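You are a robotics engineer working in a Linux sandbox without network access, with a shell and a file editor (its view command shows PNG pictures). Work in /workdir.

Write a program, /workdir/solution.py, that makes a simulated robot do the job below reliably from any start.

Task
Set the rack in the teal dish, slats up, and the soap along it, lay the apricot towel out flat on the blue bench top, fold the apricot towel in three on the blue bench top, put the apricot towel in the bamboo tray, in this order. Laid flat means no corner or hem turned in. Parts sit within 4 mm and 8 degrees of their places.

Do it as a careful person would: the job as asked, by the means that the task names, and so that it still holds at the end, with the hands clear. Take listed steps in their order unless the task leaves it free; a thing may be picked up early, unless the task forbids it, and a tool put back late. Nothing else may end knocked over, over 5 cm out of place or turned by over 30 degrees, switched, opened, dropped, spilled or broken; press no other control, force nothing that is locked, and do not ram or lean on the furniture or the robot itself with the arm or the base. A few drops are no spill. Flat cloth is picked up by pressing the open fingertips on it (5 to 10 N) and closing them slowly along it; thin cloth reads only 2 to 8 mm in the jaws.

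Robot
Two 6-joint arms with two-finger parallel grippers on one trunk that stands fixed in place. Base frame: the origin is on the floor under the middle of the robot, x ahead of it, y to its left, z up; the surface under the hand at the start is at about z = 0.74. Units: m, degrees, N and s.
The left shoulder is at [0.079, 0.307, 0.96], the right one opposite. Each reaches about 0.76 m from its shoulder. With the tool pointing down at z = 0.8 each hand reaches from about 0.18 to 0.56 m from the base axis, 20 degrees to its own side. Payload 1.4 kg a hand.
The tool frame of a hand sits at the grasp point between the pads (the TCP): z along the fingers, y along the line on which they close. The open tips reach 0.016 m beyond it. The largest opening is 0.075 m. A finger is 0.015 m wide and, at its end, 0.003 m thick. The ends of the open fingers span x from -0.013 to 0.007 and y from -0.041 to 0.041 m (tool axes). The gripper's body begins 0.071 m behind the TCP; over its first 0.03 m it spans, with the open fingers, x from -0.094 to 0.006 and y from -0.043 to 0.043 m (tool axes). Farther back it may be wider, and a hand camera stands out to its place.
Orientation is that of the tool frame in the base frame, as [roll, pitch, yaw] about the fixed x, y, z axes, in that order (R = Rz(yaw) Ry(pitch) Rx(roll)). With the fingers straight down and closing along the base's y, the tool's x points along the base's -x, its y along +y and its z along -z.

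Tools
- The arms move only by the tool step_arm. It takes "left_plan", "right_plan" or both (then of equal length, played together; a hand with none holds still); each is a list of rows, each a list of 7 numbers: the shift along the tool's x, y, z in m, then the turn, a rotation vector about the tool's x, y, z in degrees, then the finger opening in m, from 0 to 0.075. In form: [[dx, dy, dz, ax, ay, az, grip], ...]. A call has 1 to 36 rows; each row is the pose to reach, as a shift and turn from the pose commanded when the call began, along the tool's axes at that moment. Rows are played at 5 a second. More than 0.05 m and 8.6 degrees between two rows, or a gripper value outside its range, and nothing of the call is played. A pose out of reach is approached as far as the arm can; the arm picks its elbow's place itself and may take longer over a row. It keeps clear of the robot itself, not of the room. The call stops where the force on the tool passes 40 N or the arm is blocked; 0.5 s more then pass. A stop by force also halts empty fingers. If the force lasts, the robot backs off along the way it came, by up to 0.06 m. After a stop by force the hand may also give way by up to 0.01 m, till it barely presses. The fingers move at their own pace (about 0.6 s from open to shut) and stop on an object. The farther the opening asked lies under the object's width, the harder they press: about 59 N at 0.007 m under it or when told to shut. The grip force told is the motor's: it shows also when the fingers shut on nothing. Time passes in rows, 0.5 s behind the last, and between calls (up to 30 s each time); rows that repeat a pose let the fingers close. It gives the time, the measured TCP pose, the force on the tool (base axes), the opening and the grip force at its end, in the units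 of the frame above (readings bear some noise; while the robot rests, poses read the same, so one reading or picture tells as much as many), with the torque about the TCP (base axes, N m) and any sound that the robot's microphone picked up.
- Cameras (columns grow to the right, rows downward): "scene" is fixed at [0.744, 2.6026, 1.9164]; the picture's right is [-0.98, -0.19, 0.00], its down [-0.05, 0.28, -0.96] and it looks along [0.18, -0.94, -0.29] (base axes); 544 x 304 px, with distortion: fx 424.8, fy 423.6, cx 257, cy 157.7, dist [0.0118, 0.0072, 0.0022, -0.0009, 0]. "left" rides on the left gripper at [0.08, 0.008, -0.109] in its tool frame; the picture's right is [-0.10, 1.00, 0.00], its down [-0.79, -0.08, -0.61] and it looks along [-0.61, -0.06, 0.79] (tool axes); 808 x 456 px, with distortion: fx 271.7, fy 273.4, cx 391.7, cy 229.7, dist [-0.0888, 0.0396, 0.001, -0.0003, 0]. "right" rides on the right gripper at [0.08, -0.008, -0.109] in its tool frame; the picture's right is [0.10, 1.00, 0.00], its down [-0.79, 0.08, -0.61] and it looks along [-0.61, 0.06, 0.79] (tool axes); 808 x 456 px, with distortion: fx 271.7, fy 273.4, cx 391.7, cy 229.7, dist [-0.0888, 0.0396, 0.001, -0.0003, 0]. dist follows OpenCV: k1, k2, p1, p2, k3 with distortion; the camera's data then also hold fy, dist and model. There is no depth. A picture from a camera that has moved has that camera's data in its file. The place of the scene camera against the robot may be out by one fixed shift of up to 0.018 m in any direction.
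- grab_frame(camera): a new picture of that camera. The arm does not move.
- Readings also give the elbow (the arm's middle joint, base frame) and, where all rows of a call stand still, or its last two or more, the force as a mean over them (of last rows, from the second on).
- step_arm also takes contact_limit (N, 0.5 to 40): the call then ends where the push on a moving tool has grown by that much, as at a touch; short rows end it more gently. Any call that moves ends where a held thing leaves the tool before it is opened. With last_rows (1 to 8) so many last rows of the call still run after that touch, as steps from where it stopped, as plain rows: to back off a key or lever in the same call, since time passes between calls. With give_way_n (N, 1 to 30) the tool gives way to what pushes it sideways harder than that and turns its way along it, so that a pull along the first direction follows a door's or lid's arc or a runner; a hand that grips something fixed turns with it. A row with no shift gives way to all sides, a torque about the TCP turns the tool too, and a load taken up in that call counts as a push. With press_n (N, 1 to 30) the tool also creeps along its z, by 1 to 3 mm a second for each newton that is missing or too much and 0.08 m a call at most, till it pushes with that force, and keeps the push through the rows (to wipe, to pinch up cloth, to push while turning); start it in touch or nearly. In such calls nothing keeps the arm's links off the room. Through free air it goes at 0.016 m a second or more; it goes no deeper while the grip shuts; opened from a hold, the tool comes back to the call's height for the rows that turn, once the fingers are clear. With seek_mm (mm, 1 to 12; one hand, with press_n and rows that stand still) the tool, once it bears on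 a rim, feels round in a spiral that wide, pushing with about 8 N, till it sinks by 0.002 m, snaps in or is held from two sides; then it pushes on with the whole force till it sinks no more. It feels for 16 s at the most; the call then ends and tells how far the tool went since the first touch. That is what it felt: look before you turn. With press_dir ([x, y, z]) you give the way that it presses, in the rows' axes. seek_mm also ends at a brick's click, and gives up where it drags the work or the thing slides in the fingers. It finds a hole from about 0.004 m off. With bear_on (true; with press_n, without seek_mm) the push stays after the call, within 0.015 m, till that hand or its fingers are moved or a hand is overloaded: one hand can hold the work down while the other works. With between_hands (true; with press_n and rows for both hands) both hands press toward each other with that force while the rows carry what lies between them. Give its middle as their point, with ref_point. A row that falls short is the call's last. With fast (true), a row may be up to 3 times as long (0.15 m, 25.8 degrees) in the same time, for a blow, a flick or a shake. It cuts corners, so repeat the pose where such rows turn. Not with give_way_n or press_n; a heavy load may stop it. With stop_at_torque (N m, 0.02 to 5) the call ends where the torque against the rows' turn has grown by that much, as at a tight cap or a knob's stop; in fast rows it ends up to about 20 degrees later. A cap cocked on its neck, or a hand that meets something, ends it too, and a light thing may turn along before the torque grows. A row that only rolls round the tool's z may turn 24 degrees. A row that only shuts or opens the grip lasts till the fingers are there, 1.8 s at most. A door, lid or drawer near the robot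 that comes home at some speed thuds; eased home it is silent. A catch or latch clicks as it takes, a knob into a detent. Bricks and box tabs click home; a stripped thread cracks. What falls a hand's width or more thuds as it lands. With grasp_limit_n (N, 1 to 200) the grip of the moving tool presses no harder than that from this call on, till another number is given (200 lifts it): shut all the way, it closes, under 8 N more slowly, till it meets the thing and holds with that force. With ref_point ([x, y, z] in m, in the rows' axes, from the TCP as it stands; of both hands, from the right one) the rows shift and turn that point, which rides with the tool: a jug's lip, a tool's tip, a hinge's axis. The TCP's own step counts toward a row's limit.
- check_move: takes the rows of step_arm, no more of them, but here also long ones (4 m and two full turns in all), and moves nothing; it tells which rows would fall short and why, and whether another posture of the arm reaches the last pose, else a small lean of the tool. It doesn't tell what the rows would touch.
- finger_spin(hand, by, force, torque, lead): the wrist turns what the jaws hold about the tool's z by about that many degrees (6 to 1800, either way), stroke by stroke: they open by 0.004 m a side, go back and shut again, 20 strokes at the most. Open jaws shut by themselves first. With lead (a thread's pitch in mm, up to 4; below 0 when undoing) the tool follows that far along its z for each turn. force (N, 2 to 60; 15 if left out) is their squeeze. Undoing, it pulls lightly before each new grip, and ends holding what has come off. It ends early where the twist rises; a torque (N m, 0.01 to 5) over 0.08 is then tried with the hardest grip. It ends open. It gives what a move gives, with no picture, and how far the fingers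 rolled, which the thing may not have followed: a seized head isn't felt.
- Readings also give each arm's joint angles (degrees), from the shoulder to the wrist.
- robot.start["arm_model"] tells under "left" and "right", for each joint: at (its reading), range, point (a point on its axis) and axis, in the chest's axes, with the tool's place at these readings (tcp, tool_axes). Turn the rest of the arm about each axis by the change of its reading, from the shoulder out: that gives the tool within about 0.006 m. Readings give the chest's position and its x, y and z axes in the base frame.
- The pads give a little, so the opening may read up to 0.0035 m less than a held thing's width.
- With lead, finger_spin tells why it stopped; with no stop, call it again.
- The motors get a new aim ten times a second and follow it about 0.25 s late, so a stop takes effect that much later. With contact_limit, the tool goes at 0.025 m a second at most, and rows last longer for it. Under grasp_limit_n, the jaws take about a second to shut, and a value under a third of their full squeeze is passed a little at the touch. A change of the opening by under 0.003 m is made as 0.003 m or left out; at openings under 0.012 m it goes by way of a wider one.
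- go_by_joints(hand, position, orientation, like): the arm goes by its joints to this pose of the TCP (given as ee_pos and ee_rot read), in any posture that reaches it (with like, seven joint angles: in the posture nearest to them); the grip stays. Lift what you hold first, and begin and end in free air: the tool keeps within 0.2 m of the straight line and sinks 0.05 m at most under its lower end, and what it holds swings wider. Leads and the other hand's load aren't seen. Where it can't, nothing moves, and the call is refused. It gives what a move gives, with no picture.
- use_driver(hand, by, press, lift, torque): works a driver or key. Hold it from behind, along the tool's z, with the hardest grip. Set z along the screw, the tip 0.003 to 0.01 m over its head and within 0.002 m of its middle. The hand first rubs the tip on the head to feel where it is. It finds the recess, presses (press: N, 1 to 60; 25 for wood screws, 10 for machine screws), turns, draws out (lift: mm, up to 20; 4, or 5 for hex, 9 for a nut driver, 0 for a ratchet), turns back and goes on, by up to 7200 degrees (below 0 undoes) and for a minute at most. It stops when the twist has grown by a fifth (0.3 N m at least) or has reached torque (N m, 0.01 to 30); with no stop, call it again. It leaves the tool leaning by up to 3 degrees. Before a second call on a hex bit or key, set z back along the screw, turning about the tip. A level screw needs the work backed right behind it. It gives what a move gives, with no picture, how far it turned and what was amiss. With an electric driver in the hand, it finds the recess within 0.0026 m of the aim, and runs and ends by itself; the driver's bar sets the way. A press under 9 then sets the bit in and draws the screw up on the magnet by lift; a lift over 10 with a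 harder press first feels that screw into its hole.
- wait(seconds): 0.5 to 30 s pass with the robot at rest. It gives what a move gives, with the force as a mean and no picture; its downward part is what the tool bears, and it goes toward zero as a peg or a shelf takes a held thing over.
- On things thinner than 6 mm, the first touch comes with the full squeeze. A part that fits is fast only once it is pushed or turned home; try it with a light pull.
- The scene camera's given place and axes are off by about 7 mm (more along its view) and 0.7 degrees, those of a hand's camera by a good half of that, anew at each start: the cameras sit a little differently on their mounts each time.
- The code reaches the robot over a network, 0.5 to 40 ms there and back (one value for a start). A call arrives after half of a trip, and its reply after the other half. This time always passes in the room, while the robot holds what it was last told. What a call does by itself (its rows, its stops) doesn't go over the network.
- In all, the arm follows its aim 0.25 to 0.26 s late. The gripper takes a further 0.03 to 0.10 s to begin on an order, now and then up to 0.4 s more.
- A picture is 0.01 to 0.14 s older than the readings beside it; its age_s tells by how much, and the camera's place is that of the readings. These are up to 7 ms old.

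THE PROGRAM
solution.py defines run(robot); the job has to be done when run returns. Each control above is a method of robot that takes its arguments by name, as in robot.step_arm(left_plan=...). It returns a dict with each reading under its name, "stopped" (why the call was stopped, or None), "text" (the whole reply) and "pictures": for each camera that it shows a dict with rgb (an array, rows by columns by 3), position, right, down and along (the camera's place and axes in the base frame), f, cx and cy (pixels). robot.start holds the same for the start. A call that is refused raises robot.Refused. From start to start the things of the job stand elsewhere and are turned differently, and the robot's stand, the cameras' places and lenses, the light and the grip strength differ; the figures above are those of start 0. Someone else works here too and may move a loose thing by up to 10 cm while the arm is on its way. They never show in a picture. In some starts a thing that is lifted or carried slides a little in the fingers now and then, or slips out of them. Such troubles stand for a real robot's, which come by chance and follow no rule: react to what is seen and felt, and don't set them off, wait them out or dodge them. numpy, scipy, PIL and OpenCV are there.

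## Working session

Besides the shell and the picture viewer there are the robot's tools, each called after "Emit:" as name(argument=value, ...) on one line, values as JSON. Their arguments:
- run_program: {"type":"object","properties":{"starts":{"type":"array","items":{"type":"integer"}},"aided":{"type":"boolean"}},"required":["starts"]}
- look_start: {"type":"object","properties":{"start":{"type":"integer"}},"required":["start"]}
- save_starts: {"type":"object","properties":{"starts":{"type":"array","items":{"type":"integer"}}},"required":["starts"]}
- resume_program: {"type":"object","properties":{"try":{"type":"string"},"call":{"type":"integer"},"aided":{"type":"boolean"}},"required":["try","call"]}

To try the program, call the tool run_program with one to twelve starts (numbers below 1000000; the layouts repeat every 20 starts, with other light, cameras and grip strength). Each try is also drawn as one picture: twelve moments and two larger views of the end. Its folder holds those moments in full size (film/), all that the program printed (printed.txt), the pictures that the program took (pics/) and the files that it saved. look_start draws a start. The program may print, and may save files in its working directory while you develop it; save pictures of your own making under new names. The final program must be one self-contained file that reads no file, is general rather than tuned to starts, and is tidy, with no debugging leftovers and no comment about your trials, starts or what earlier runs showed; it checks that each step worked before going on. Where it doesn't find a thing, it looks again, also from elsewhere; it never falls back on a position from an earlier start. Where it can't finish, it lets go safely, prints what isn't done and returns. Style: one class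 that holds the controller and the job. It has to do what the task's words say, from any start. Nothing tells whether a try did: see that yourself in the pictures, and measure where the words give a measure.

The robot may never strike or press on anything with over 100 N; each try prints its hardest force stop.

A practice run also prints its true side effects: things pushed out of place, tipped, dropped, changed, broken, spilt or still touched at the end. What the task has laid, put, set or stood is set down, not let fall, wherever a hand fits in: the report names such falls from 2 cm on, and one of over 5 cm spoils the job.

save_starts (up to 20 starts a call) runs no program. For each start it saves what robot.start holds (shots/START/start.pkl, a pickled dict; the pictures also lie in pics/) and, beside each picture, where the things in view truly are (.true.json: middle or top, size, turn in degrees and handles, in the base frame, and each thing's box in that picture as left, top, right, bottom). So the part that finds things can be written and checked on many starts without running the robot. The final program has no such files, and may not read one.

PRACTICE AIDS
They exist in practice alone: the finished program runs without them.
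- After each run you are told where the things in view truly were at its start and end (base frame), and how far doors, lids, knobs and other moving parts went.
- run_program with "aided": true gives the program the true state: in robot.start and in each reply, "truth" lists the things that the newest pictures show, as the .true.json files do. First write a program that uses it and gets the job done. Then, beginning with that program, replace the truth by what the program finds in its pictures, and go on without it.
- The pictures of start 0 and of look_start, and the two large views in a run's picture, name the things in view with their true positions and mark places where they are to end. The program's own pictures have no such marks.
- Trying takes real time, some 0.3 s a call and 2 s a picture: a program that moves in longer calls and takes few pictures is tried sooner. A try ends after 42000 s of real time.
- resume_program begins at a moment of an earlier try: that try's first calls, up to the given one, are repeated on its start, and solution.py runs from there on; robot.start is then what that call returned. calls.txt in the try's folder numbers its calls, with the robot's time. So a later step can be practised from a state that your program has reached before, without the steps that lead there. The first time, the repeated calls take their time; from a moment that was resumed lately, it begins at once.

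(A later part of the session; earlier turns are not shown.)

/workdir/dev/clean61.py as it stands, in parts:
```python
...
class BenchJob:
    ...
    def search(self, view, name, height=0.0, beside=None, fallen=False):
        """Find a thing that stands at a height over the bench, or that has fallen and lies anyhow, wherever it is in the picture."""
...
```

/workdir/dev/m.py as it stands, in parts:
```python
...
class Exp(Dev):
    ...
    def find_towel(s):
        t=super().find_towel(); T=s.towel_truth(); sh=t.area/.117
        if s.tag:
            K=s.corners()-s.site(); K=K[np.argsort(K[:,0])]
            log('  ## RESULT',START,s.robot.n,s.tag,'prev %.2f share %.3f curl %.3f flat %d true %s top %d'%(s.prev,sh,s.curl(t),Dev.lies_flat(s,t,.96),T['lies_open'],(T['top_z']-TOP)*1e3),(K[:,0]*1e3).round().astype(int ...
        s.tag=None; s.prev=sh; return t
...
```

Emit:
run_program(starts=[635,655,675,633,653,625,645,639,679,611,616,607], aided=true)

```text
start 635: the program ran to its end; ended at 857 s after 487 calls; force stops 0; side effects: apricot towel is still touched; picture: runs/064_start635/film.png
truly, at the start (base frame, m): teal soap dish middle [0.446, -0.112, 0.748], turned -163.0 degrees; slatted soap rack middle [0.419, -0.249, 0.751], turned -66.0 degrees; lavender guest soap middle [0.4, -0.003, 0.752], turned -18.0 degrees; apricot towel middle [0.479, -0.44, 0.76], its own corners [[0.387, -0.346, 0.769], [0.387, -0.526, 0.747], [0.563, -0.537, 0.782], [0.571, -0.347, 0.747]], 31% lying open; blue bench top top [0.678, 0.02, 0.74], turned -90.0 degrees; guest tray top [0.523, 0.386, 0.745], turned -86.0 degrees; towel basket middle [0.481, -0.44, 0.757], turned -90.0 degrees
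truly, at the end (base frame, m): teal soap dish middle [0.446, -0.112, 0.748], turned -163.0 degrees; slatted soap rack middle [0.447, -0.112, 0.755], turned 16.0 degrees; lavender guest soap middle [0.446, -0.112, 0.778], turned 17.0 degrees; apricot towel middle [0.665, -0.065, 0.744], its own corners [[0.534, -0.287, 0.746], [0.734, -0.264, 0.743], [0.766, 0.158, 0.743], [0.53, 0.137, 0.76]], 94% lying open; blue bench top top [0.678, 0.02, 0.74], turned -90.0 degrees; guest tray top [0.523, 0.386, 0.745], turned -86.0 degrees; towel basket middle [0.481, -0.44, 0.757], turned -90.0 degrees; bamboo tray middle [0.523, 0.386, 0.75], turned -86.0 degrees
487 w 0.0037 0.075 sim 856.6 real 2485

start 655: the program ran to its end; ended at 841 s after 514 calls; force stops 0; side effects: apricot towel is still touched; picture: runs/064_start655/film.png
truly, at the start (base frame, m): teal soap dish middle [0.446, -0.112, 0.748], turned -163.0 degrees; slatted soap rack middle [0.419, -0.249, 0.751], turned -66.0 degrees; lavender guest soap middle [0.4, -0.003, 0.752], turned -18.0 degrees; apricot towel middle [0.479, -0.44, 0.76], its own corners [[0.387, -0.346, 0.769], [0.387, -0.526, 0.747], [0.563, -0.537, 0.782], [0.571, -0.347, 0.747]], 31% lying open; blue bench top top [0.678, 0.02, 0.74], turned -90.0 degrees; guest tray top [0.523, 0.386, 0.745], turned -86.0 degrees; bamboo tray middle [0.523, 0.386, 0.75], turned -86.0 degrees; towel basket middle [0.481, -0.44, 0.757], turned -90.0 degrees
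truly, at the end (base frame, m): teal soap dish middle [0.446, -0.112, 0.748], turned -163.0 degrees; slatted soap rack middle [0.448, -0.112, 0.755], turned 16.0 degrees; lavender guest soap middle [0.446, -0.11, 0.778], turned 17.0 degrees; apricot towel middle [0.719, -0.08, 0.752], its own corners [[0.76, 0.179, 0.759], [0.574, 0.024, 0.759], [0.752, -0.329, 0.804], [0.705, -0.109, 0.742]], 47% lying open; blue bench top top [0.678, 0.02, 0.74], turned -90.0 degrees; guest tray top [0.523, 0.386, 0.745], turned -86.0 degrees; towel basket middle [0.481, -0.44, 0.757], turned -90.0 degrees; bamboo tray middle [0.523, 0.386, 0.75], turned -86.0 degrees; flush valve board middle [0.688, 0.02, 0.548], turned -90.0 degrees
514 w 0.0749 0.0035 sim 840.7 real 2467

start 675: the program ran to its end; ended at 826 s after 455 calls; force stops 0; side effects: apricot towel is still touched; picture: runs/064_start675/film.png
truly, at the start (base frame, m): teal soap dish middle [0.446, -0.112, 0.748], turned -163.0 degrees; slatted soap rack middle [0.419, -0.249, 0.751], turned -66.0 degrees; lavender guest soap middle [0.4, -0.003, 0.752], turned -18.0 degrees; apricot towel middle [0.479, -0.44, 0.76], its own corners [[0.387, -0.346, 0.769], [0.387, -0.526, 0.747], [0.563, -0.537, 0.782], [0.571, -0.347, 0.747]], 31% lying open; blue bench top top [0.678, 0.02, 0.74], turned -90.0 degrees; guest tray top [0.523, 0.386, 0.745], turned -86.0 degrees; bamboo tray middle [0.523, 0.386, 0.75], turned -86.0 degrees; towel basket middle [0.481, -0.44, 0.757], turned -90.0 degrees
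truly, at the end (base frame, m): teal soap dish middle [0.446, -0.112, 0.748], turned -163.0 degrees; slatted soap rack middle [0.448, -0.111, 0.755], turned 18.0 degrees; lavender guest soap middle [0.447, -0.112, 0.778], turned 18.0 degrees; apricot towel middle [0.654, -0.062, 0.744], its own corners [[0.797, -0.282, 0.743], [0.533, -0.291, 0.743], [0.507, 0.138, 0.759], [0.757, 0.166, 0.743]], 96% lying open; blue bench top top [0.678, 0.02, 0.74], turned -90.0 degrees; guest tray top [0.523, 0.386, 0.745], turned -86.0 degrees; towel basket middle [0.481, -0.44, 0.757], turned -90.0 degrees; bamboo tray middle [0.523, 0.386, 0.75], turned -86.0 degrees
455 w 0.0053 0.0749 sim 826.1 real 2501

start 633: the program ran to its end; ended at 850 s after 562 calls; force stops 0; side effects: apricot towel is still touched; picture: runs/064_start633/film.png
truly, at the start (base frame, m): teal soap dish middle [0.446, 0.017, 0.748], turned -115.0 degrees; slatted soap rack middle [0.422, -0.111, 0.751], turned -101.0 degrees; lavender guest soap middle [0.403, 0.165, 0.752], turned 28.0 degrees; apricot towel middle [0.517, -0.284, 0.76], its own corners [[0.433, -0.182, 0.769], [0.418, -0.362, 0.747], [0.592, -0.387, 0.782], [0.616, -0.199, 0.747]], 32% lying open; blue bench top top [0.678, 0.17, 0.74], turned -90.0 degrees; guest tray top [0.511, 0.501, 0.745], turned -89.0 degrees; towel basket middle [0.519, -0.284, 0.757], turned -95.0 degrees
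truly, at the end (base frame, m): teal soap dish middle [0.444, 0.018, 0.748], turned -115.0 degrees; slatted soap rack middle [0.444, 0.017, 0.755], turned -117.0 degrees; lavender guest soap middle [0.445, 0.018, 0.778], turned -115.0 degrees; apricot towel middle [0.542, 0.005, 1.181], its own corners [[0.55, 0.037, 1.321], [0.568, 0.057, 1.182], [0.565, -0.004, 0.947], [0.536, 0.027, 1.013]], 11% lying open; blue bench top top [0.678, 0.17, 0.74], turned -90.0 degrees; guest tray top [0.511, 0.501, 0.745], turned -89.0 degrees; towel basket middle [0.519, -0.284, 0.757], turned -95.0 degrees
562 w 0.0038 0.0745 sim 850.1 real 2488

start 653: the program ran to its end; ended at 851 s after 471 calls; force stops 0; side effects: apricot towel is still touched; picture: runs/064_start653/film.png
truly, at the start (base frame, m): teal soap dish middle [0.446, 0.017, 0.748], turned -115.0 degrees; slatted soap rack middle [0.422, -0.111, 0.751], turned -101.0 degrees; lavender guest soap middle [0.403, 0.165, 0.752], turned 28.0 degrees; apricot towel middle [0.517, -0.284, 0.76], its own corners [[0.433, -0.182, 0.769], [0.418, -0.362, 0.747], [0.592, -0.387, 0.782], [0.616, -0.199, 0.747]], 32% lying open; blue bench top top [0.678, 0.17, 0.74], turned -90.0 degrees; guest tray top [0.511, 0.501, 0.745], turned -89.0 degrees; towel basket middle [0.519, -0.284, 0.757], turned -95.0 degrees
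truly, at the end (base frame, m): teal soap dish middle [0.445, 0.017, 0.748], turned -115.0 degrees; slatted soap rack middle [0.445, 0.019, 0.755], turned -115.0 degrees; lavender guest soap middle [0.444, 0.018, 0.778], turned -115.0 degrees; apricot towel middle [0.537, 0.025, 1.115], its own corners [[0.595, -0.022, 0.952], [0.478, 0.019, 0.866], [0.543, 0.111, 1.158], [0.53, 0.057, 1.369]], 14% lying open; blue bench top top [0.678, 0.17, 0.74], turned -90.0 degrees; guest tray top [0.511, 0.501, 0.745], turned -89.0 degrees; towel basket middle [0.519, -0.284, 0.757], turned -95.0 degrees
471 w 0.0046 0.0748 sim 851.2 real 2464

start 625: the program ran to its end; ended at 863 s after 475 calls; force stops 0; side effects: none; picture: runs/064_start625/film.png
truly, at the start (base frame, m): teal soap dish middle [0.446, 0.018, 0.748], turned -78.0 degrees; slatted soap rack middle [0.386, -0.11, 0.751], turned -95.0 degrees; lavender guest soap middle [0.418, 0.133, 0.752], turned -7.0 degrees; apricot towel middle [0.573, -0.253, 0.76], its own corners [[0.508, -0.139, 0.769], [0.462, -0.313, 0.747], [0.629, -0.368, 0.782], [0.685, -0.186, 0.747]], 31% lying open; blue bench top top [0.678, 0.17, 0.74], turned -90.0 degrees; guest tray top [0.528, 0.512, 0.745], turned -97.0 degrees; bamboo tray middle [0.528, 0.512, 0.75], turned -97.0 degrees; towel basket middle [0.575, -0.253, 0.757], turned -105.0 degrees
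truly, at the end (base frame, m): teal soap dish middle [0.446, 0.018, 0.748], turned -78.0 degrees; slatted soap rack middle [0.443, 0.021, 0.755], turned -77.0 degrees; lavender guest soap middle [0.446, 0.018, 0.778], turned -77.0 degrees; apricot towel middle [0.638, 0.142, 0.744], its own corners [[0.77, -0.083, 0.743], [0.51, -0.084, 0.743], [0.513, 0.35, 0.75], [0.758, 0.367, 0.743]], 97% lying open; blue bench top top [0.678, 0.17, 0.74], turned -90.0 degrees; guest tray top [0.528, 0.512, 0.745], turned -97.0 degrees; towel basket middle [0.575, -0.253, 0.757], turned -105.0 degrees; bamboo tray middle [0.528, 0.512, 0.75], turned -97.0 degrees
475 w 0.075 0.0746 sim 863.5 real 2541

start 645: the program ran to its end; ended at 833 s after 475 calls; force stops 0; side effects: none; picture: runs/064_start645/film.png
truly, at the start (base frame, m): teal soap dish middle [0.446, 0.018, 0.748], turned -78.0 degrees; slatted soap rack middle [0.386, -0.11, 0.751], turned -95.0 degrees; lavender guest soap middle [0.418, 0.133, 0.752], turned -7.0 degrees; apricot towel middle [0.573, -0.253, 0.76], its own corners [[0.508, -0.139, 0.769], [0.462, -0.313, 0.747], [0.629, -0.368, 0.782], [0.685, -0.186, 0.747]], 31% lying open; blue bench top top [0.678, 0.17, 0.74], turned -90.0 degrees; guest tray top [0.528, 0.512, 0.745], turned -97.0 degrees; bamboo tray middle [0.528, 0.512, 0.75], turned -97.0 degrees; towel basket middle [0.575, -0.253, 0.757], turned -105.0 degrees
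truly, at the end (base frame, m): teal soap dish middle [0.445, 0.018, 0.748], turned -77.0 degrees; slatted soap rack middle [0.445, 0.017, 0.755], turned -78.0 degrees; lavender guest soap middle [0.445, 0.017, 0.778], turned -77.0 degrees; apricot towel middle [0.637, 0.151, 0.744], its own corners [[0.505, -0.081, 0.746], [0.766, -0.069, 0.748], [0.749, 0.378, 0.743], [0.507, 0.356, 0.749]], 97% lying open; blue bench top top [0.678, 0.17, 0.74], turned -90.0 degrees; guest tray top [0.528, 0.512, 0.745], turned -97.0 degrees; towel basket middle [0.575, -0.253, 0.757], turned -105.0 degrees; bamboo tray middle [0.528, 0.512, 0.75], turned -97.0 degrees
475 w 0.0749 0.0751 sim 832.7 real 2461

start 639: the program ran to its end; ended at 774 s after 499 calls; force stops 0; side effects: none; picture: runs/064_start639/film.png
truly, at the start (base frame, m): teal soap dish middle [0.436, 0.048, 0.748], turned -112.0 degrees; slatted soap rack middle [0.41, -0.111, 0.751], turned 78.0 degrees; lavender guest soap middle [0.439, 0.161, 0.752], turned 177.0 degrees; apricot towel middle [0.48, -0.293, 0.76], its own corners [[0.378, -0.211, 0.769], [0.399, -0.39, 0.747], [0.575, -0.38, 0.782], [0.56, -0.19, 0.747]], 31% lying open; blue bench top top [0.678, 0.17, 0.74], turned -90.0 degrees; guest tray top [0.535, 0.554, 0.745], turned -86.0 degrees; towel basket middle [0.482, -0.293, 0.757], turned -83.0 degrees
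truly, at the end (base frame, m): teal soap dish middle [0.436, 0.048, 0.748], turned -112.0 degrees; slatted soap rack middle [0.437, 0.047, 0.755], turned 67.0 degrees; lavender guest soap middle [0.436, 0.048, 0.778], turned 68.0 degrees; apricot towel middle [0.721, 0.182, 0.754], its own corners [[0.75, -0.035, 0.743], [0.698, 0.154, 0.743], [0.572, 0.323, 0.743], [0.742, 0.342, 0.776]], 38% lying open; blue bench top top [0.678, 0.17, 0.74], turned -90.0 degrees; guest tray top [0.535, 0.554, 0.745], turned -86.0 degrees; towel basket middle [0.482, -0.293, 0.757], turned -83.0 degrees; bamboo tray middle [0.535, 0.554, 0.75], turned -86.0 degrees
499 w 0.0747 0.0747 sim 774.3 real 2520

start 679: the program ran to its end; ended at 863 s after 506 calls; force stops 0; side effects: none; picture: runs/064_start679/film.png
truly, at the start (base frame, m): teal soap dish middle [0.436, 0.048, 0.748], turned -112.0 degrees; slatted soap rack middle [0.41, -0.111, 0.751], turned 78.0 degrees; lavender guest soap middle [0.439, 0.161, 0.752], turned 177.0 degrees; apricot towel middle [0.48, -0.293, 0.76], its own corners [[0.378, -0.211, 0.769], [0.399, -0.39, 0.747], [0.575, -0.38, 0.782], [0.56, -0.19, 0.747]], 31% lying open; guest tray top [0.535, 0.554, 0.745], turned -86.0 degrees; towel basket middle [0.482, -0.293, 0.757], turned -83.0 degrees; bamboo tray middle [0.535, 0.554, 0.75], turned -86.0 degrees
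truly, at the end (base frame, m): teal soap dish middle [0.436, 0.048, 0.748], turned -111.0 degrees; slatted soap rack middle [0.436, 0.047, 0.755], turned 68.0 degrees; lavender guest soap middle [0.434, 0.047, 0.778], turned 69.0 degrees; apricot towel middle [0.66, 0.102, 0.744], its own corners [[0.527, -0.124, 0.745], [0.743, -0.107, 0.743], [0.767, 0.327, 0.743], [0.512, 0.307, 0.745]], 96% lying open; blue bench top top [0.678, 0.17, 0.74], turned -90.0 degrees; guest tray top [0.535, 0.554, 0.745], turned -86.0 degrees; towel basket middle [0.482, -0.293, 0.757], turned -83.0 degrees; bamboo tray middle [0.535, 0.554, 0.75], turned -86.0 degrees
506 w 0.0746 0.075 sim 863.0 real 2472

start 611: the program ran to its end; ended at 860 s after 500 calls; force stops 0; side effects: none; picture: runs/064_start611/film.png
truly, at the start (base frame, m): teal soap dish middle [0.431, 0.084, 0.748], turned 41.0 degrees; slatted soap rack middle [0.416, -0.059, 0.751], turned 56.0 degrees; lavender guest soap middle [0.392, 0.199, 0.752], turned 64.0 degrees; apricot towel middle [0.481, -0.249, 0.76], its own corners [[0.397, -0.148, 0.769], [0.382, -0.328, 0.747], [0.556, -0.353, 0.782], [0.58, -0.164, 0.747]], 31% lying open; blue bench top top [0.678, 0.22, 0.74], turned -90.0 degrees; guest tray top [0.532, 0.622, 0.745], turned -89.0 degrees; towel basket middle [0.483, -0.25, 0.757], turned -95.0 degrees
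truly, at the end (base frame, m): teal soap dish middle [0.431, 0.084, 0.748], turned 41.0 degrees; slatted soap rack middle [0.429, 0.084, 0.755], turned 40.0 degrees; lavender guest soap middle [0.43, 0.085, 0.778], turned 42.0 degrees; apricot towel middle [0.664, 0.116, 0.744], its own corners [[0.52, -0.1, 0.744], [0.725, -0.107, 0.743], [0.784, 0.333, 0.743], [0.529, 0.328, 0.749]], 89% lying open; blue bench top top [0.678, 0.22, 0.74], turned -90.0 degrees; guest tray top [0.532, 0.622, 0.745], turned -89.0 degrees; towel basket middle [0.483, -0.25, 0.757], turned -95.0 degrees
500 w 0.075 0.0749 sim 860.2 real 2514

start 616: the program ran to its end; ended at 879 s after 491 calls; force stops 0; side effects: apricot towel is still touched; picture: runs/064_start616/film.png
truly, at the start (base frame, m): teal soap dish middle [0.425, 0.071, 0.748], turned -166.0 degrees; slatted soap rack middle [0.421, -0.135, 0.751], turned 114.0 degrees; lavender guest soap middle [0.422, 0.184, 0.752], turned -92.0 degrees; apricot towel middle [0.594, -0.265, 0.76], its own corners [[0.485, -0.192, 0.769], [0.522, -0.369, 0.747], [0.696, -0.343, 0.782], [0.665, -0.156, 0.747]], 31% lying open; blue bench top top [0.678, 0.17, 0.74], turned -90.0 degrees; guest tray top [0.515, 0.531, 0.745], turned -93.0 degrees; towel basket middle [0.596, -0.265, 0.757], turned -78.0 degrees
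truly, at the end (base frame, m): teal soap dish middle [0.425, 0.071, 0.748], turned -166.0 degrees; slatted soap rack middle [0.428, 0.071, 0.755], turned -165.0 degrees; lavender guest soap middle [0.426, 0.07, 0.778], turned 15.0 degrees; apricot towel middle [0.638, 0.116, 0.744], its own corners [[0.495, -0.095, 0.745], [0.755, -0.117, 0.743], [0.757, 0.332, 0.743], [0.518, 0.312, 0.768]], 95% lying open; blue bench top top [0.678, 0.17, 0.74], turned -90.0 degrees; guest tray top [0.515, 0.531, 0.745], turned -93.0 degrees; bamboo tray middle [0.515, 0.531, 0.75], turned -93.0 degrees; towel basket middle [0.596, -0.265, 0.757], turned -78.0 degrees; flush valve board middle [0.688, 0.17, 0.548], turned -90.0 degrees
491 w 0.0043 0.0747 sim 879.0 real 2465

start 607: the program ran to its end; ended at 829 s after 475 calls; force stops 0; side effects: apricot towel is still touched; picture: runs/064_start607/film.png
truly, at the start (base frame, m): teal soap dish middle [0.423, -0.034, 0.748], turned -88.0 degrees; slatted soap rack middle [0.422, -0.153, 0.751], turned 151.0 degrees; lavender guest soap middle [0.438, 0.134, 0.752], turned 132.0 degrees; apricot towel middle [0.521, -0.329, 0.76], its own corners [[0.439, -0.226, 0.769], [0.42, -0.405, 0.747], [0.593, -0.435, 0.782], [0.622, -0.247, 0.747]], 31% lying open; blue bench top top [0.678, 0.12, 0.74], turned -90.0 degrees; guest tray top [0.542, 0.451, 0.745], turned -90.0 degrees; towel basket middle [0.523, -0.33, 0.757], turned -96.0 degrees; bamboo tray middle [0.542, 0.451, 0.75], turned -90.0 degrees
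truly, at the end (base frame, m): teal soap dish middle [0.421, -0.034, 0.748], turned -88.0 degrees; slatted soap rack middle [0.423, -0.033, 0.755], turned -89.0 degrees; lavender guest soap middle [0.421, -0.036, 0.778], turned 92.0 degrees; apricot towel middle [0.4, -0.005, 1.219], its own corners [[0.519, -0.05, 1.373], [0.336, -0.005, 1.339], [0.348, -0.112, 1.011], [0.429, 0.1, 1.097]], 19% lying open; blue bench top top [0.678, 0.12, 0.74], turned -90.0 degrees; guest tray top [0.542, 0.451, 0.745], turned -90.0 degrees; towel basket middle [0.523, -0.33, 0.757], turned -96.0 degrees
475 w 0.075 0.0032 sim 829.3 real 2503
```

```bash
cd /workdir; cp dev/clean61.py solution.py; grep -h RESULT runs/064_*/log.txt | sed 's/  ## RESULT //' | sort -k3,3 -k1,1n | cut -c1-150; python3 - <<'P'
import glob,re,collections
import numpy as np
R=collections.defaultdict(list)
for f in glob.glob('/workdir/runs/064_*/log.txt'):
    for l in open(f):
        m=re.search(r'RESULT (\d+) \d+ (\w) far (\S+) prev (\S+) share (\S+) curl (\S+) flat (\d) true (\S+)',l)
        if m and float(m[4])>.85: R[m[2]].append((float(m[5]),int(m[7]),float(m[8])))
for k,v in R.items():
    v=np.array(v); print(k,len(v),'flat',v[:,1].mean().round(2),'true mean',v[:,2].mean().round(3),'median',np.median(v[:,2]),'>=.96',(v[:,2]>=.96).mean().round(2))
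P
```

```text
607 305 P far 0.315 prev 1.00 share 1.006 curl 0.002 flat 1 true 0.99 top 11 [-10, 5, 256, 263] [6, 9, 5, 3]
607 448 P far 0.315 prev 0.98 share 0.510 curl 0.007 flat 0 true 0.49 top 31 [6, 24, 132, 216] [8, 4, 31, 6]
611 333 P far 0.282 prev 0.97 share 0.979 curl 0.002 flat 1 true 0.98 top 11 [2, 4, 256, 268] [8, 7, 3, 4]
616 290 P far 0.290 prev 1.00 share 0.940 curl 0.008 flat 0 true 0.93 top 25 [5, 9, 240, 264] [8, 3, 3, 3]
616 427 P far 0.290 prev 0.95 share 0.913 curl 0.003 flat 0 true 0.9 top 24 [0, 15, 219, 272] [6, 18, 3, 3]
625 365 P far 0.273 prev 0.52 share 0.988 curl 0.001 flat 1 true 0.97 top 11 [11, 13, 268, 269] [10, 3, 3, 3]
635 269 P far 0.278 prev 0.83 share 0.859 curl 0.002 flat 0 true 0.83 top 29 [-1, 15, 229, 239] [6, 29, 5, 4]
635 450 P far 0.278 prev 0.89 share 0.963 curl 0.011 flat 0 true 0.95 top 24 [-2, 1, 254, 263] [6, 7, 3, 3]
645 287 P far 0.273 prev 0.98 share 0.974 curl 0.001 flat 1 true 0.97 top 13 [5, 15, 261, 272] [3, 13, 3, 3]
653 193 P far 0.278 prev 0.93 share 0.981 curl 0.001 flat 1 true 0.98 top 12 [5, 12, 256, 270] [5, 7, 3, 4]
653 397 P far 0.280 prev 0.89 share 0.950 curl 0.011 flat 0 true 0.94 top 24 [-1, 6, 255, 264] [6, 4, 3, 4]
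675 270 P far 0.278 prev 0.56 share 0.606 curl 0.006 flat 0 true 0.62 top 32 [9, 96, 104, 260] [5, 3, 3, 3]
675 446 P far 0.278 prev 0.81 share 0.971 curl 0.002 flat 1 true 0.96 top 17 [-16, 4, 234, 263] [7, 3, 3, 3]
679 344 P far 0.283 prev 0.59 share 0.887 curl 0.013 flat 0 true 0.88 top 29 [11, 18, 242, 244] [5, 15, 13, 3]
607 277 Q far 0.315 prev 0.98 share 0.995 curl 0.003 flat 1 true 0.98 top 11 [-9, 11, 252, 269] [8, 10, 4, 3]
611 306 Q far 0.282 prev 0.96 share 0.974 curl 0.002 flat 1 true 0.97 top 14 [-2, 5, 251, 261] [5, 6, 4, 3]
616 241 Q far 0.290 prev 0.99 share 0.996 curl 0.001 flat 1 true 0.99 top 13 [1, 1, 250, 267] [7, 12, 3, 3]
616 400 Q far 0.290 prev 0.87 share 0.947 curl 0.007 flat 0 true 0.94 top 25 [-4, 14, 247, 276] [5, 7, 3, 3]
625 237 Q far 0.273 prev 0.91 share 0.857 curl 0.003 flat 0 true 0.83 top 33 [11, 13, 194, 207] [8, 6, 3, 4]
635 242 Q far 0.278 prev 0.73 share 0.829 curl 0.001 flat 0 true 0.81 top 27 [6, 8, 218, 234] [6, 10, 6, 6]
635 422 Q far 0.278 prev 0.94 share 0.885 curl 0.002 flat 0 true 0.87 top 22 [5, 6, 200, 233] [7, 6, 3, 3]
645 251 Q far 0.273 prev 0.43 share 0.983 curl 0.002 flat 1 true 0.99 top 15 [1, 27, 262, 277] [3, 15, 3, 3]
653 165 Q far 0.278 prev 0.82 share 0.932 curl 0.003 flat 0 true 0.92 top 27 [4, 9, 237, 267] [4, 6, 3, 4]
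653 346 Q far 0.280 prev 0.93 share 0.894 curl 0.002 flat 0 true 0.88 top 24 [9, 12, 224, 261] [4, 14, 3, 3]
655 245 Q far 0.278 prev 0.38 share 0.526 curl 0.009 flat 0 true 0.5 top 34 [-2, 26, 128, 258] [9, 13, 3, 11]
675 419 Q far 0.278 prev 0.55 share 0.813 curl 0.009 flat 0 true 0.81 top 40 [13, 21, 164, 250] [8, 3, 3, 3]
607 222 R far 0.315 prev 0.39 share 0.932 curl 0.001 flat 0 true 0.93 top 39 [6, 33, 193, 268] [7, 13, 3, 3]
607 333 R far 0.315 prev 1.01 share 0.989 curl 0.004 flat 1 true 0.97 top 20 [-1, 7, 255, 270] [8, 12, 3, 3]
611 251 R far 0.282 prev 0.43 share 0.982 curl 0.002 flat 1 true 0.98 top 11 [8, 10, 265, 267] [3, 5, 3, 4]
611 413 R far 0.282 prev 0.98 share 0.933 curl 0.001 flat 0 true 0.94 top 26 [-6, -4, 239, 256] [6, 12, 3, 3]
616 185 R far 0.293 prev 0.39 share 0.998 curl 0.002 flat 1 true 0.98 top 9 [4, 4, 260, 264] [4, 4, 3, 3]
616 318 R far 0.290 prev 0.94 share 0.965 curl 0.003 flat 1 true 0.95 top 21 [-1, 3, 253, 260] [5, 15, 3, 3]
616 455 R far 0.290 prev 0.91 share 0.987 curl 0.003 flat 1 true 0.97 top 11 [-5, 2, 256, 259] [4, 6, 3, 3]
625 393 R far 0.273 prev 0.99 share 0.988 curl 0.001 flat 1 true 0.98 top 12 [-1, 3, 256, 260] [3, 7, 3, 3]
635 367 R far 0.278 prev 0.86 share 0.981 curl 0.004 flat 1 true 0.97 top 10 [-8, 6, 243, 271] [6, 6, 3, 4]
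635 478 R far 0.278 prev 0.96 share 0.957 curl 0.010 flat 0 true 0.96 top 21 [-3, 0, 196, 252] [10, 6, 3, 3]
645 425 R far 0.265 prev 0.52 share 0.994 curl 0.002 flat 1 true 0.99 top 9 [16, 17, 271, 277] [3, 3, 3, 7]
653 244 R far 0.280 prev 0.98 share 0.985 curl 0.001 flat 1 true 0.99 top 11 [-1, 6, 256, 261] [3, 5, 3, 3]
653 448 R far 0.280 prev 0.95 share 0.982 curl 0.001 flat 1 true 0.98 top 9 [-4, 2, 252, 260] [4, 7, 3, 3]
675 319 R far 0.278 prev 0.61 share 0.612 curl 0.016 flat 0 true 0.62 top 28 [18, 88, 101, 256] [3, 3, 3, 5]
679 372 R far 0.284 prev 0.89 share 0.907 curl 0.014 flat 0 true 0.91 top 25 [7, 11, 165, 266] [3, 4, 3, 3]
607 249 V far 0.315 prev 0.93 share 0.982 curl 0.003 flat 1 true 0.98 top 23 [-1, 1, 253, 256] [21, 11, 4, 3]
607 361 V far 0.315 prev 0.99 share 0.976 curl 0.003 flat 1 true 0.97 top 16 [1, 9, 258, 260] [6, 15, 3, 3]
611 279 V far 0.282 prev 0.98 share 0.957 curl 0.001 flat 0 true 0.96 top 19 [2, 3, 252, 259] [4, 6, 4, 3]
611 440 V far 0.282 prev 0.93 share 0.854 curl 0.008 flat 0 true 0.86 top 19 [1, 9, 201, 209] [9, 3, 3, 3]
616 213 V far 0.290 prev 1.00 share 0.986 curl 0.001 flat 1 true 0.97 top 20 [5, 7, 256, 258] [8, 7, 3, 3]
616 346 V far 0.290 prev 0.96 share 0.868 curl 0.003 flat 0 true 0.85 top 20 [5, 11, 213, 214] [7, 7, 3, 3]
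616 482 V far 0.290 prev 0.99 share 0.985 curl 0.003 flat 1 true 0.98 top 11 [-16, -2, 242, 252] [6, 7, 3, 3]
625 209 V far 0.273 prev 0.00 share 0.913 curl 0.004 flat 0 true 0.9 top 23 [15, 19, 208, 268] [3, 3, 4, 3]
625 429 V far 0.273 prev 0.99 share 0.992 curl 0.002 flat 1 true 0.98 top 19 [1, 3, 252, 262] [7, 3, 3, 3]
635 197 V far 0.278 prev 0.38 share 0.727 curl 0.006 flat 0 true 0.73 top 35 [3, 15, 177, 193] [9, 5, 7, 6]
635 395 V far 0.278 prev 0.98 share 0.940 curl 0.001 flat 0 true 0.94 top 19 [-10, -3, 239, 258] [4, 8, 3, 4]
645 453 V far 0.273 prev 0.99 share 0.990 curl 0.002 flat 1 true 0.98 top 11 [1, 7, 255, 264] [5, 5, 8, 3]
653 295 V far 0.280 prev 0.98 share 0.934 curl 0.010 flat 0 true 0.93 top 23 [4, 17, 261, 261] [5, 9, 3, 3]
675 373 V far 0.278 prev 0.61 share 0.548 curl 0.004 flat 0 true 0.54 top 35 [5, 27, 104, 263] [3, 3, 3, 3]
679 400 V far 0.283 prev 0.91 share 0.848 curl 0.003 flat 0 true 0.83 top 23 [9, 10, 192, 223] [14, 3, 3, 3]
R 10 flat 0.7 true mean 0.962 median 0.97 >=.96 0.7
V 12 flat 0.5 true mean 0.936 median 0.965 >=.96 0.58
Q 7 flat 0.43 true mean 0.923 median 0.94 >=.96 0.43
P 9 flat 0.44 true mean 0.903 median 0.95 >=.96 0.44
```

```bash
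cd /workdir/runs; grep -E "seen|held" 064_start625/log.txt | cut -c1-140 | head -24; for s in 633 639 655; do echo == $s; grep -E "##" 064_start$s/log.txt | grep -v inspect0 | python3 -c "
import sys,re
o=[]
for l in sys.stdin:
    l=l.strip()[3:]
    t=l.split()[0]
    if t=='round':
        m=re.search(r\"'left': (\S+), 'right': (\S+)\}(.*?)\[\[\",l); o.append('\n'+l.split()[1]+' '+m[1].strip(chr(39))[:4]+'/'+m[2].strip(chr(39))[:4]+m[3])
    elif t in('corners','again'): o.append(t[0]+':'+','.join(re.findall(r\"'(\w+)'\",l)))
    elif t=='inspect': o.append('I'+re.search(r'TRUE (\S+)',l)[1] if 'TRUE' in l else 'I-')
    elif t=='fresh': o.append('f:'+l.split(']')[1].split()[0])
    elif t=='taken': o.append('T'+l.split('[[')[0][9:])
    else: o.append(t)
print(' '.join(o))
"; done
```

```text
    held rack est [-1.  -1.1 44. ] -0.1 1 true [-3  1 43] 1 0
    held rack est [ 0.3  0.5 25.5] -0.1 1 true [-2  3 25] 1 1
    held rack est [-0.2 -0.3 13. ] -0.4 0 true [-3  3 12] 1 1
    seen rack est [-1.4  0.6  8.2] 0.8 2 true [-3  3  7] 1 0
    held soap est [ 0.2  0.8 40.5] -0.2 1 true [ 0  0 40] 1 1
    held soap est [ 0.3  0.7 40.3] -0.0 1 true [ 0  0 40] 1 1
    held soap est [-1.6  0.1 30.7] 0.4 1 true [-2  0 31] 1 1
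    seen soap est [-0.   0.2 30.1] 0.9 0 true [ 0  0 30] 1 0
244 397.6 play_rows<move<pinch 3 L[0.55  0.335 0.007] w0.0000 F[-1.2, -0.6, -1.1] stopped in row 3 (left hand): the held thing left the tool
251 409.6 press<pinch<take_corner<take_hold 7 L[0.561 0.339 0.004] w0.0138 F[3.8, -0.5, 2.3] stopped in row 6 (left hand): the held thing le
== 633

172 None/None  
182 None/anyw RA89  f:C8 T 0.318 LC13 RA90  
201 hang/None LC10  f:A11 T 0.407 LC10 RB34  
220 None/hang RA36  f:C7 T 0.44 LC27 RA35  spread flap c:B7,C39,D58,D11 a:D12 a:D12 steep 
256 flat/hang LD72 RA37  curtain laid 
261 None/None  I0.44 a:B5 
274 flat/None LB21  f:D58 f:D17 T 0.438 LB15 RD27  spread flap c:D10,C171,C196,A12 
301 flat/None LB13  f:D5 T 0.467 LB16 RD15  spread flap c:C8,D5,A156 
325 None/None  I0.41 a:A65 
338 flat/None LA25  f:C2 T 0.405 LA49 RC20  
356 None/hang RC21  f:B24 f:B6 
383 None/hang RC17  f:A54 f:A11 
406 None/hang RC19  f:A55 
425 None/hang RC16  f:A40 
443 None/hang RC17  
447 None/None  I0.22 a:B107 a:B95 a:B102 a:B99 
492 anyw/None LB69  f:D10 T 0.421 LB65 RD28  
510 None/hang RD28  f:B6 T 0.46 LB20 RD26  spread flap c:B72,B13,A13 a:A12 a: 
543 None/None  I0.44 a: 
560 anyw/None LA51 
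== 639

113 None/None  
123 None/anyw RA89  f:C14 T 0.34 LC15 RA89  
142 hang/None LC13  f:A47 f:A33 T 0.434 LC13 RA24  spread flap c:B8,A10,D10 a:B6 steep 
177 hang/flat LC15 RB32  curtain laid 
182 None/None  I0.37 a:D5 
195 flat/None LD25  f:B16 T 0.484 LD22 RB21  spread flap c:A52,B4,A200,C15 a: 
218 flat/None LD23  f:B27 f:B13 f:B5 
249 flat/None LD23  f:B2 f:B8 T 0.48 LD21 RB18  spread flap c:A54,A219,C15 a: 
281 None/None  I0.53 a:C13 
295 flat/None LC24  f:A8 f:A20 T 0.457 LC23 RA36  spread flap c:B57,A6,D11 a: 
324 flat/None LC25  f:A6 T 0.471 LC24 RA36  spread flap c:A7 
352 None/None  I0.23 a: 
377 anyw/None LB47  f:A5 T 0.248 LC74 RA15  
399 None/hang RA12  f:D103 f:D33 f:D31 
430 None/hang RA12  
436 None/hang RA14  f:D50 f:D34 
463 None/hang RA13  f:C6 T 0.43 LC10 RA13  spread flap c:D9,B28,C20 a:D10 steep 
493 flat/hang LD22 RA14  curtain laid 
498 None/None 
== 655

118 None/None  
128 None/anyw RA109  f:C5 T 0.326 LC35 RA111  
147 hang/None LC29  f:A14 T 0.462 LC27 RA21  spread flap c:B8,A40,D8 a:B8 steep 
175 hang/flat LC29 RB27  curtain laid 
180 None/None  I0.37 a:D7 
193 None/flat RD29  
194 None/flat RD28  f:B5 f:B10 f:B7 T 0.477 LB14 RD28  spread flap c:B65,A13 a:A11 steep 
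234 flat/flat LA34 RD30  
239 None/None  I0.5 RESULT a:A13 
251 flat/None LA37  f:D153 f:D112 
276 flat/None LA35  f:D105 f:D114 f:D84 
305 flat/None LA38  f:C126 f:D98 f:C131 
334 flat/None LA32  
350 flat/None LA32  
354 None/None  I0.28 
367 None/anyw RC24  f:A2 T 0.277 LA29 RC24  
389 hang/None LA23  f:C6 T 0.468 LA21 RC14  spread flap c:D4,D63,C53,B9 a:D6 steep 
417 hang/flat LA24 RD20  curtain laid 
422 None/None  I0.89 c:C16,D22,A12,B17 a:B18 a:B25 a:B21 a:B18 c:C11,D13,A6 a:C6 
470 None/flat RC25  f:A5 T 0.479 LA26 RC23  spread flap c: 
493 None/flat RC20  f:A6 T 0.477 LA31 RC24  spread flap
```

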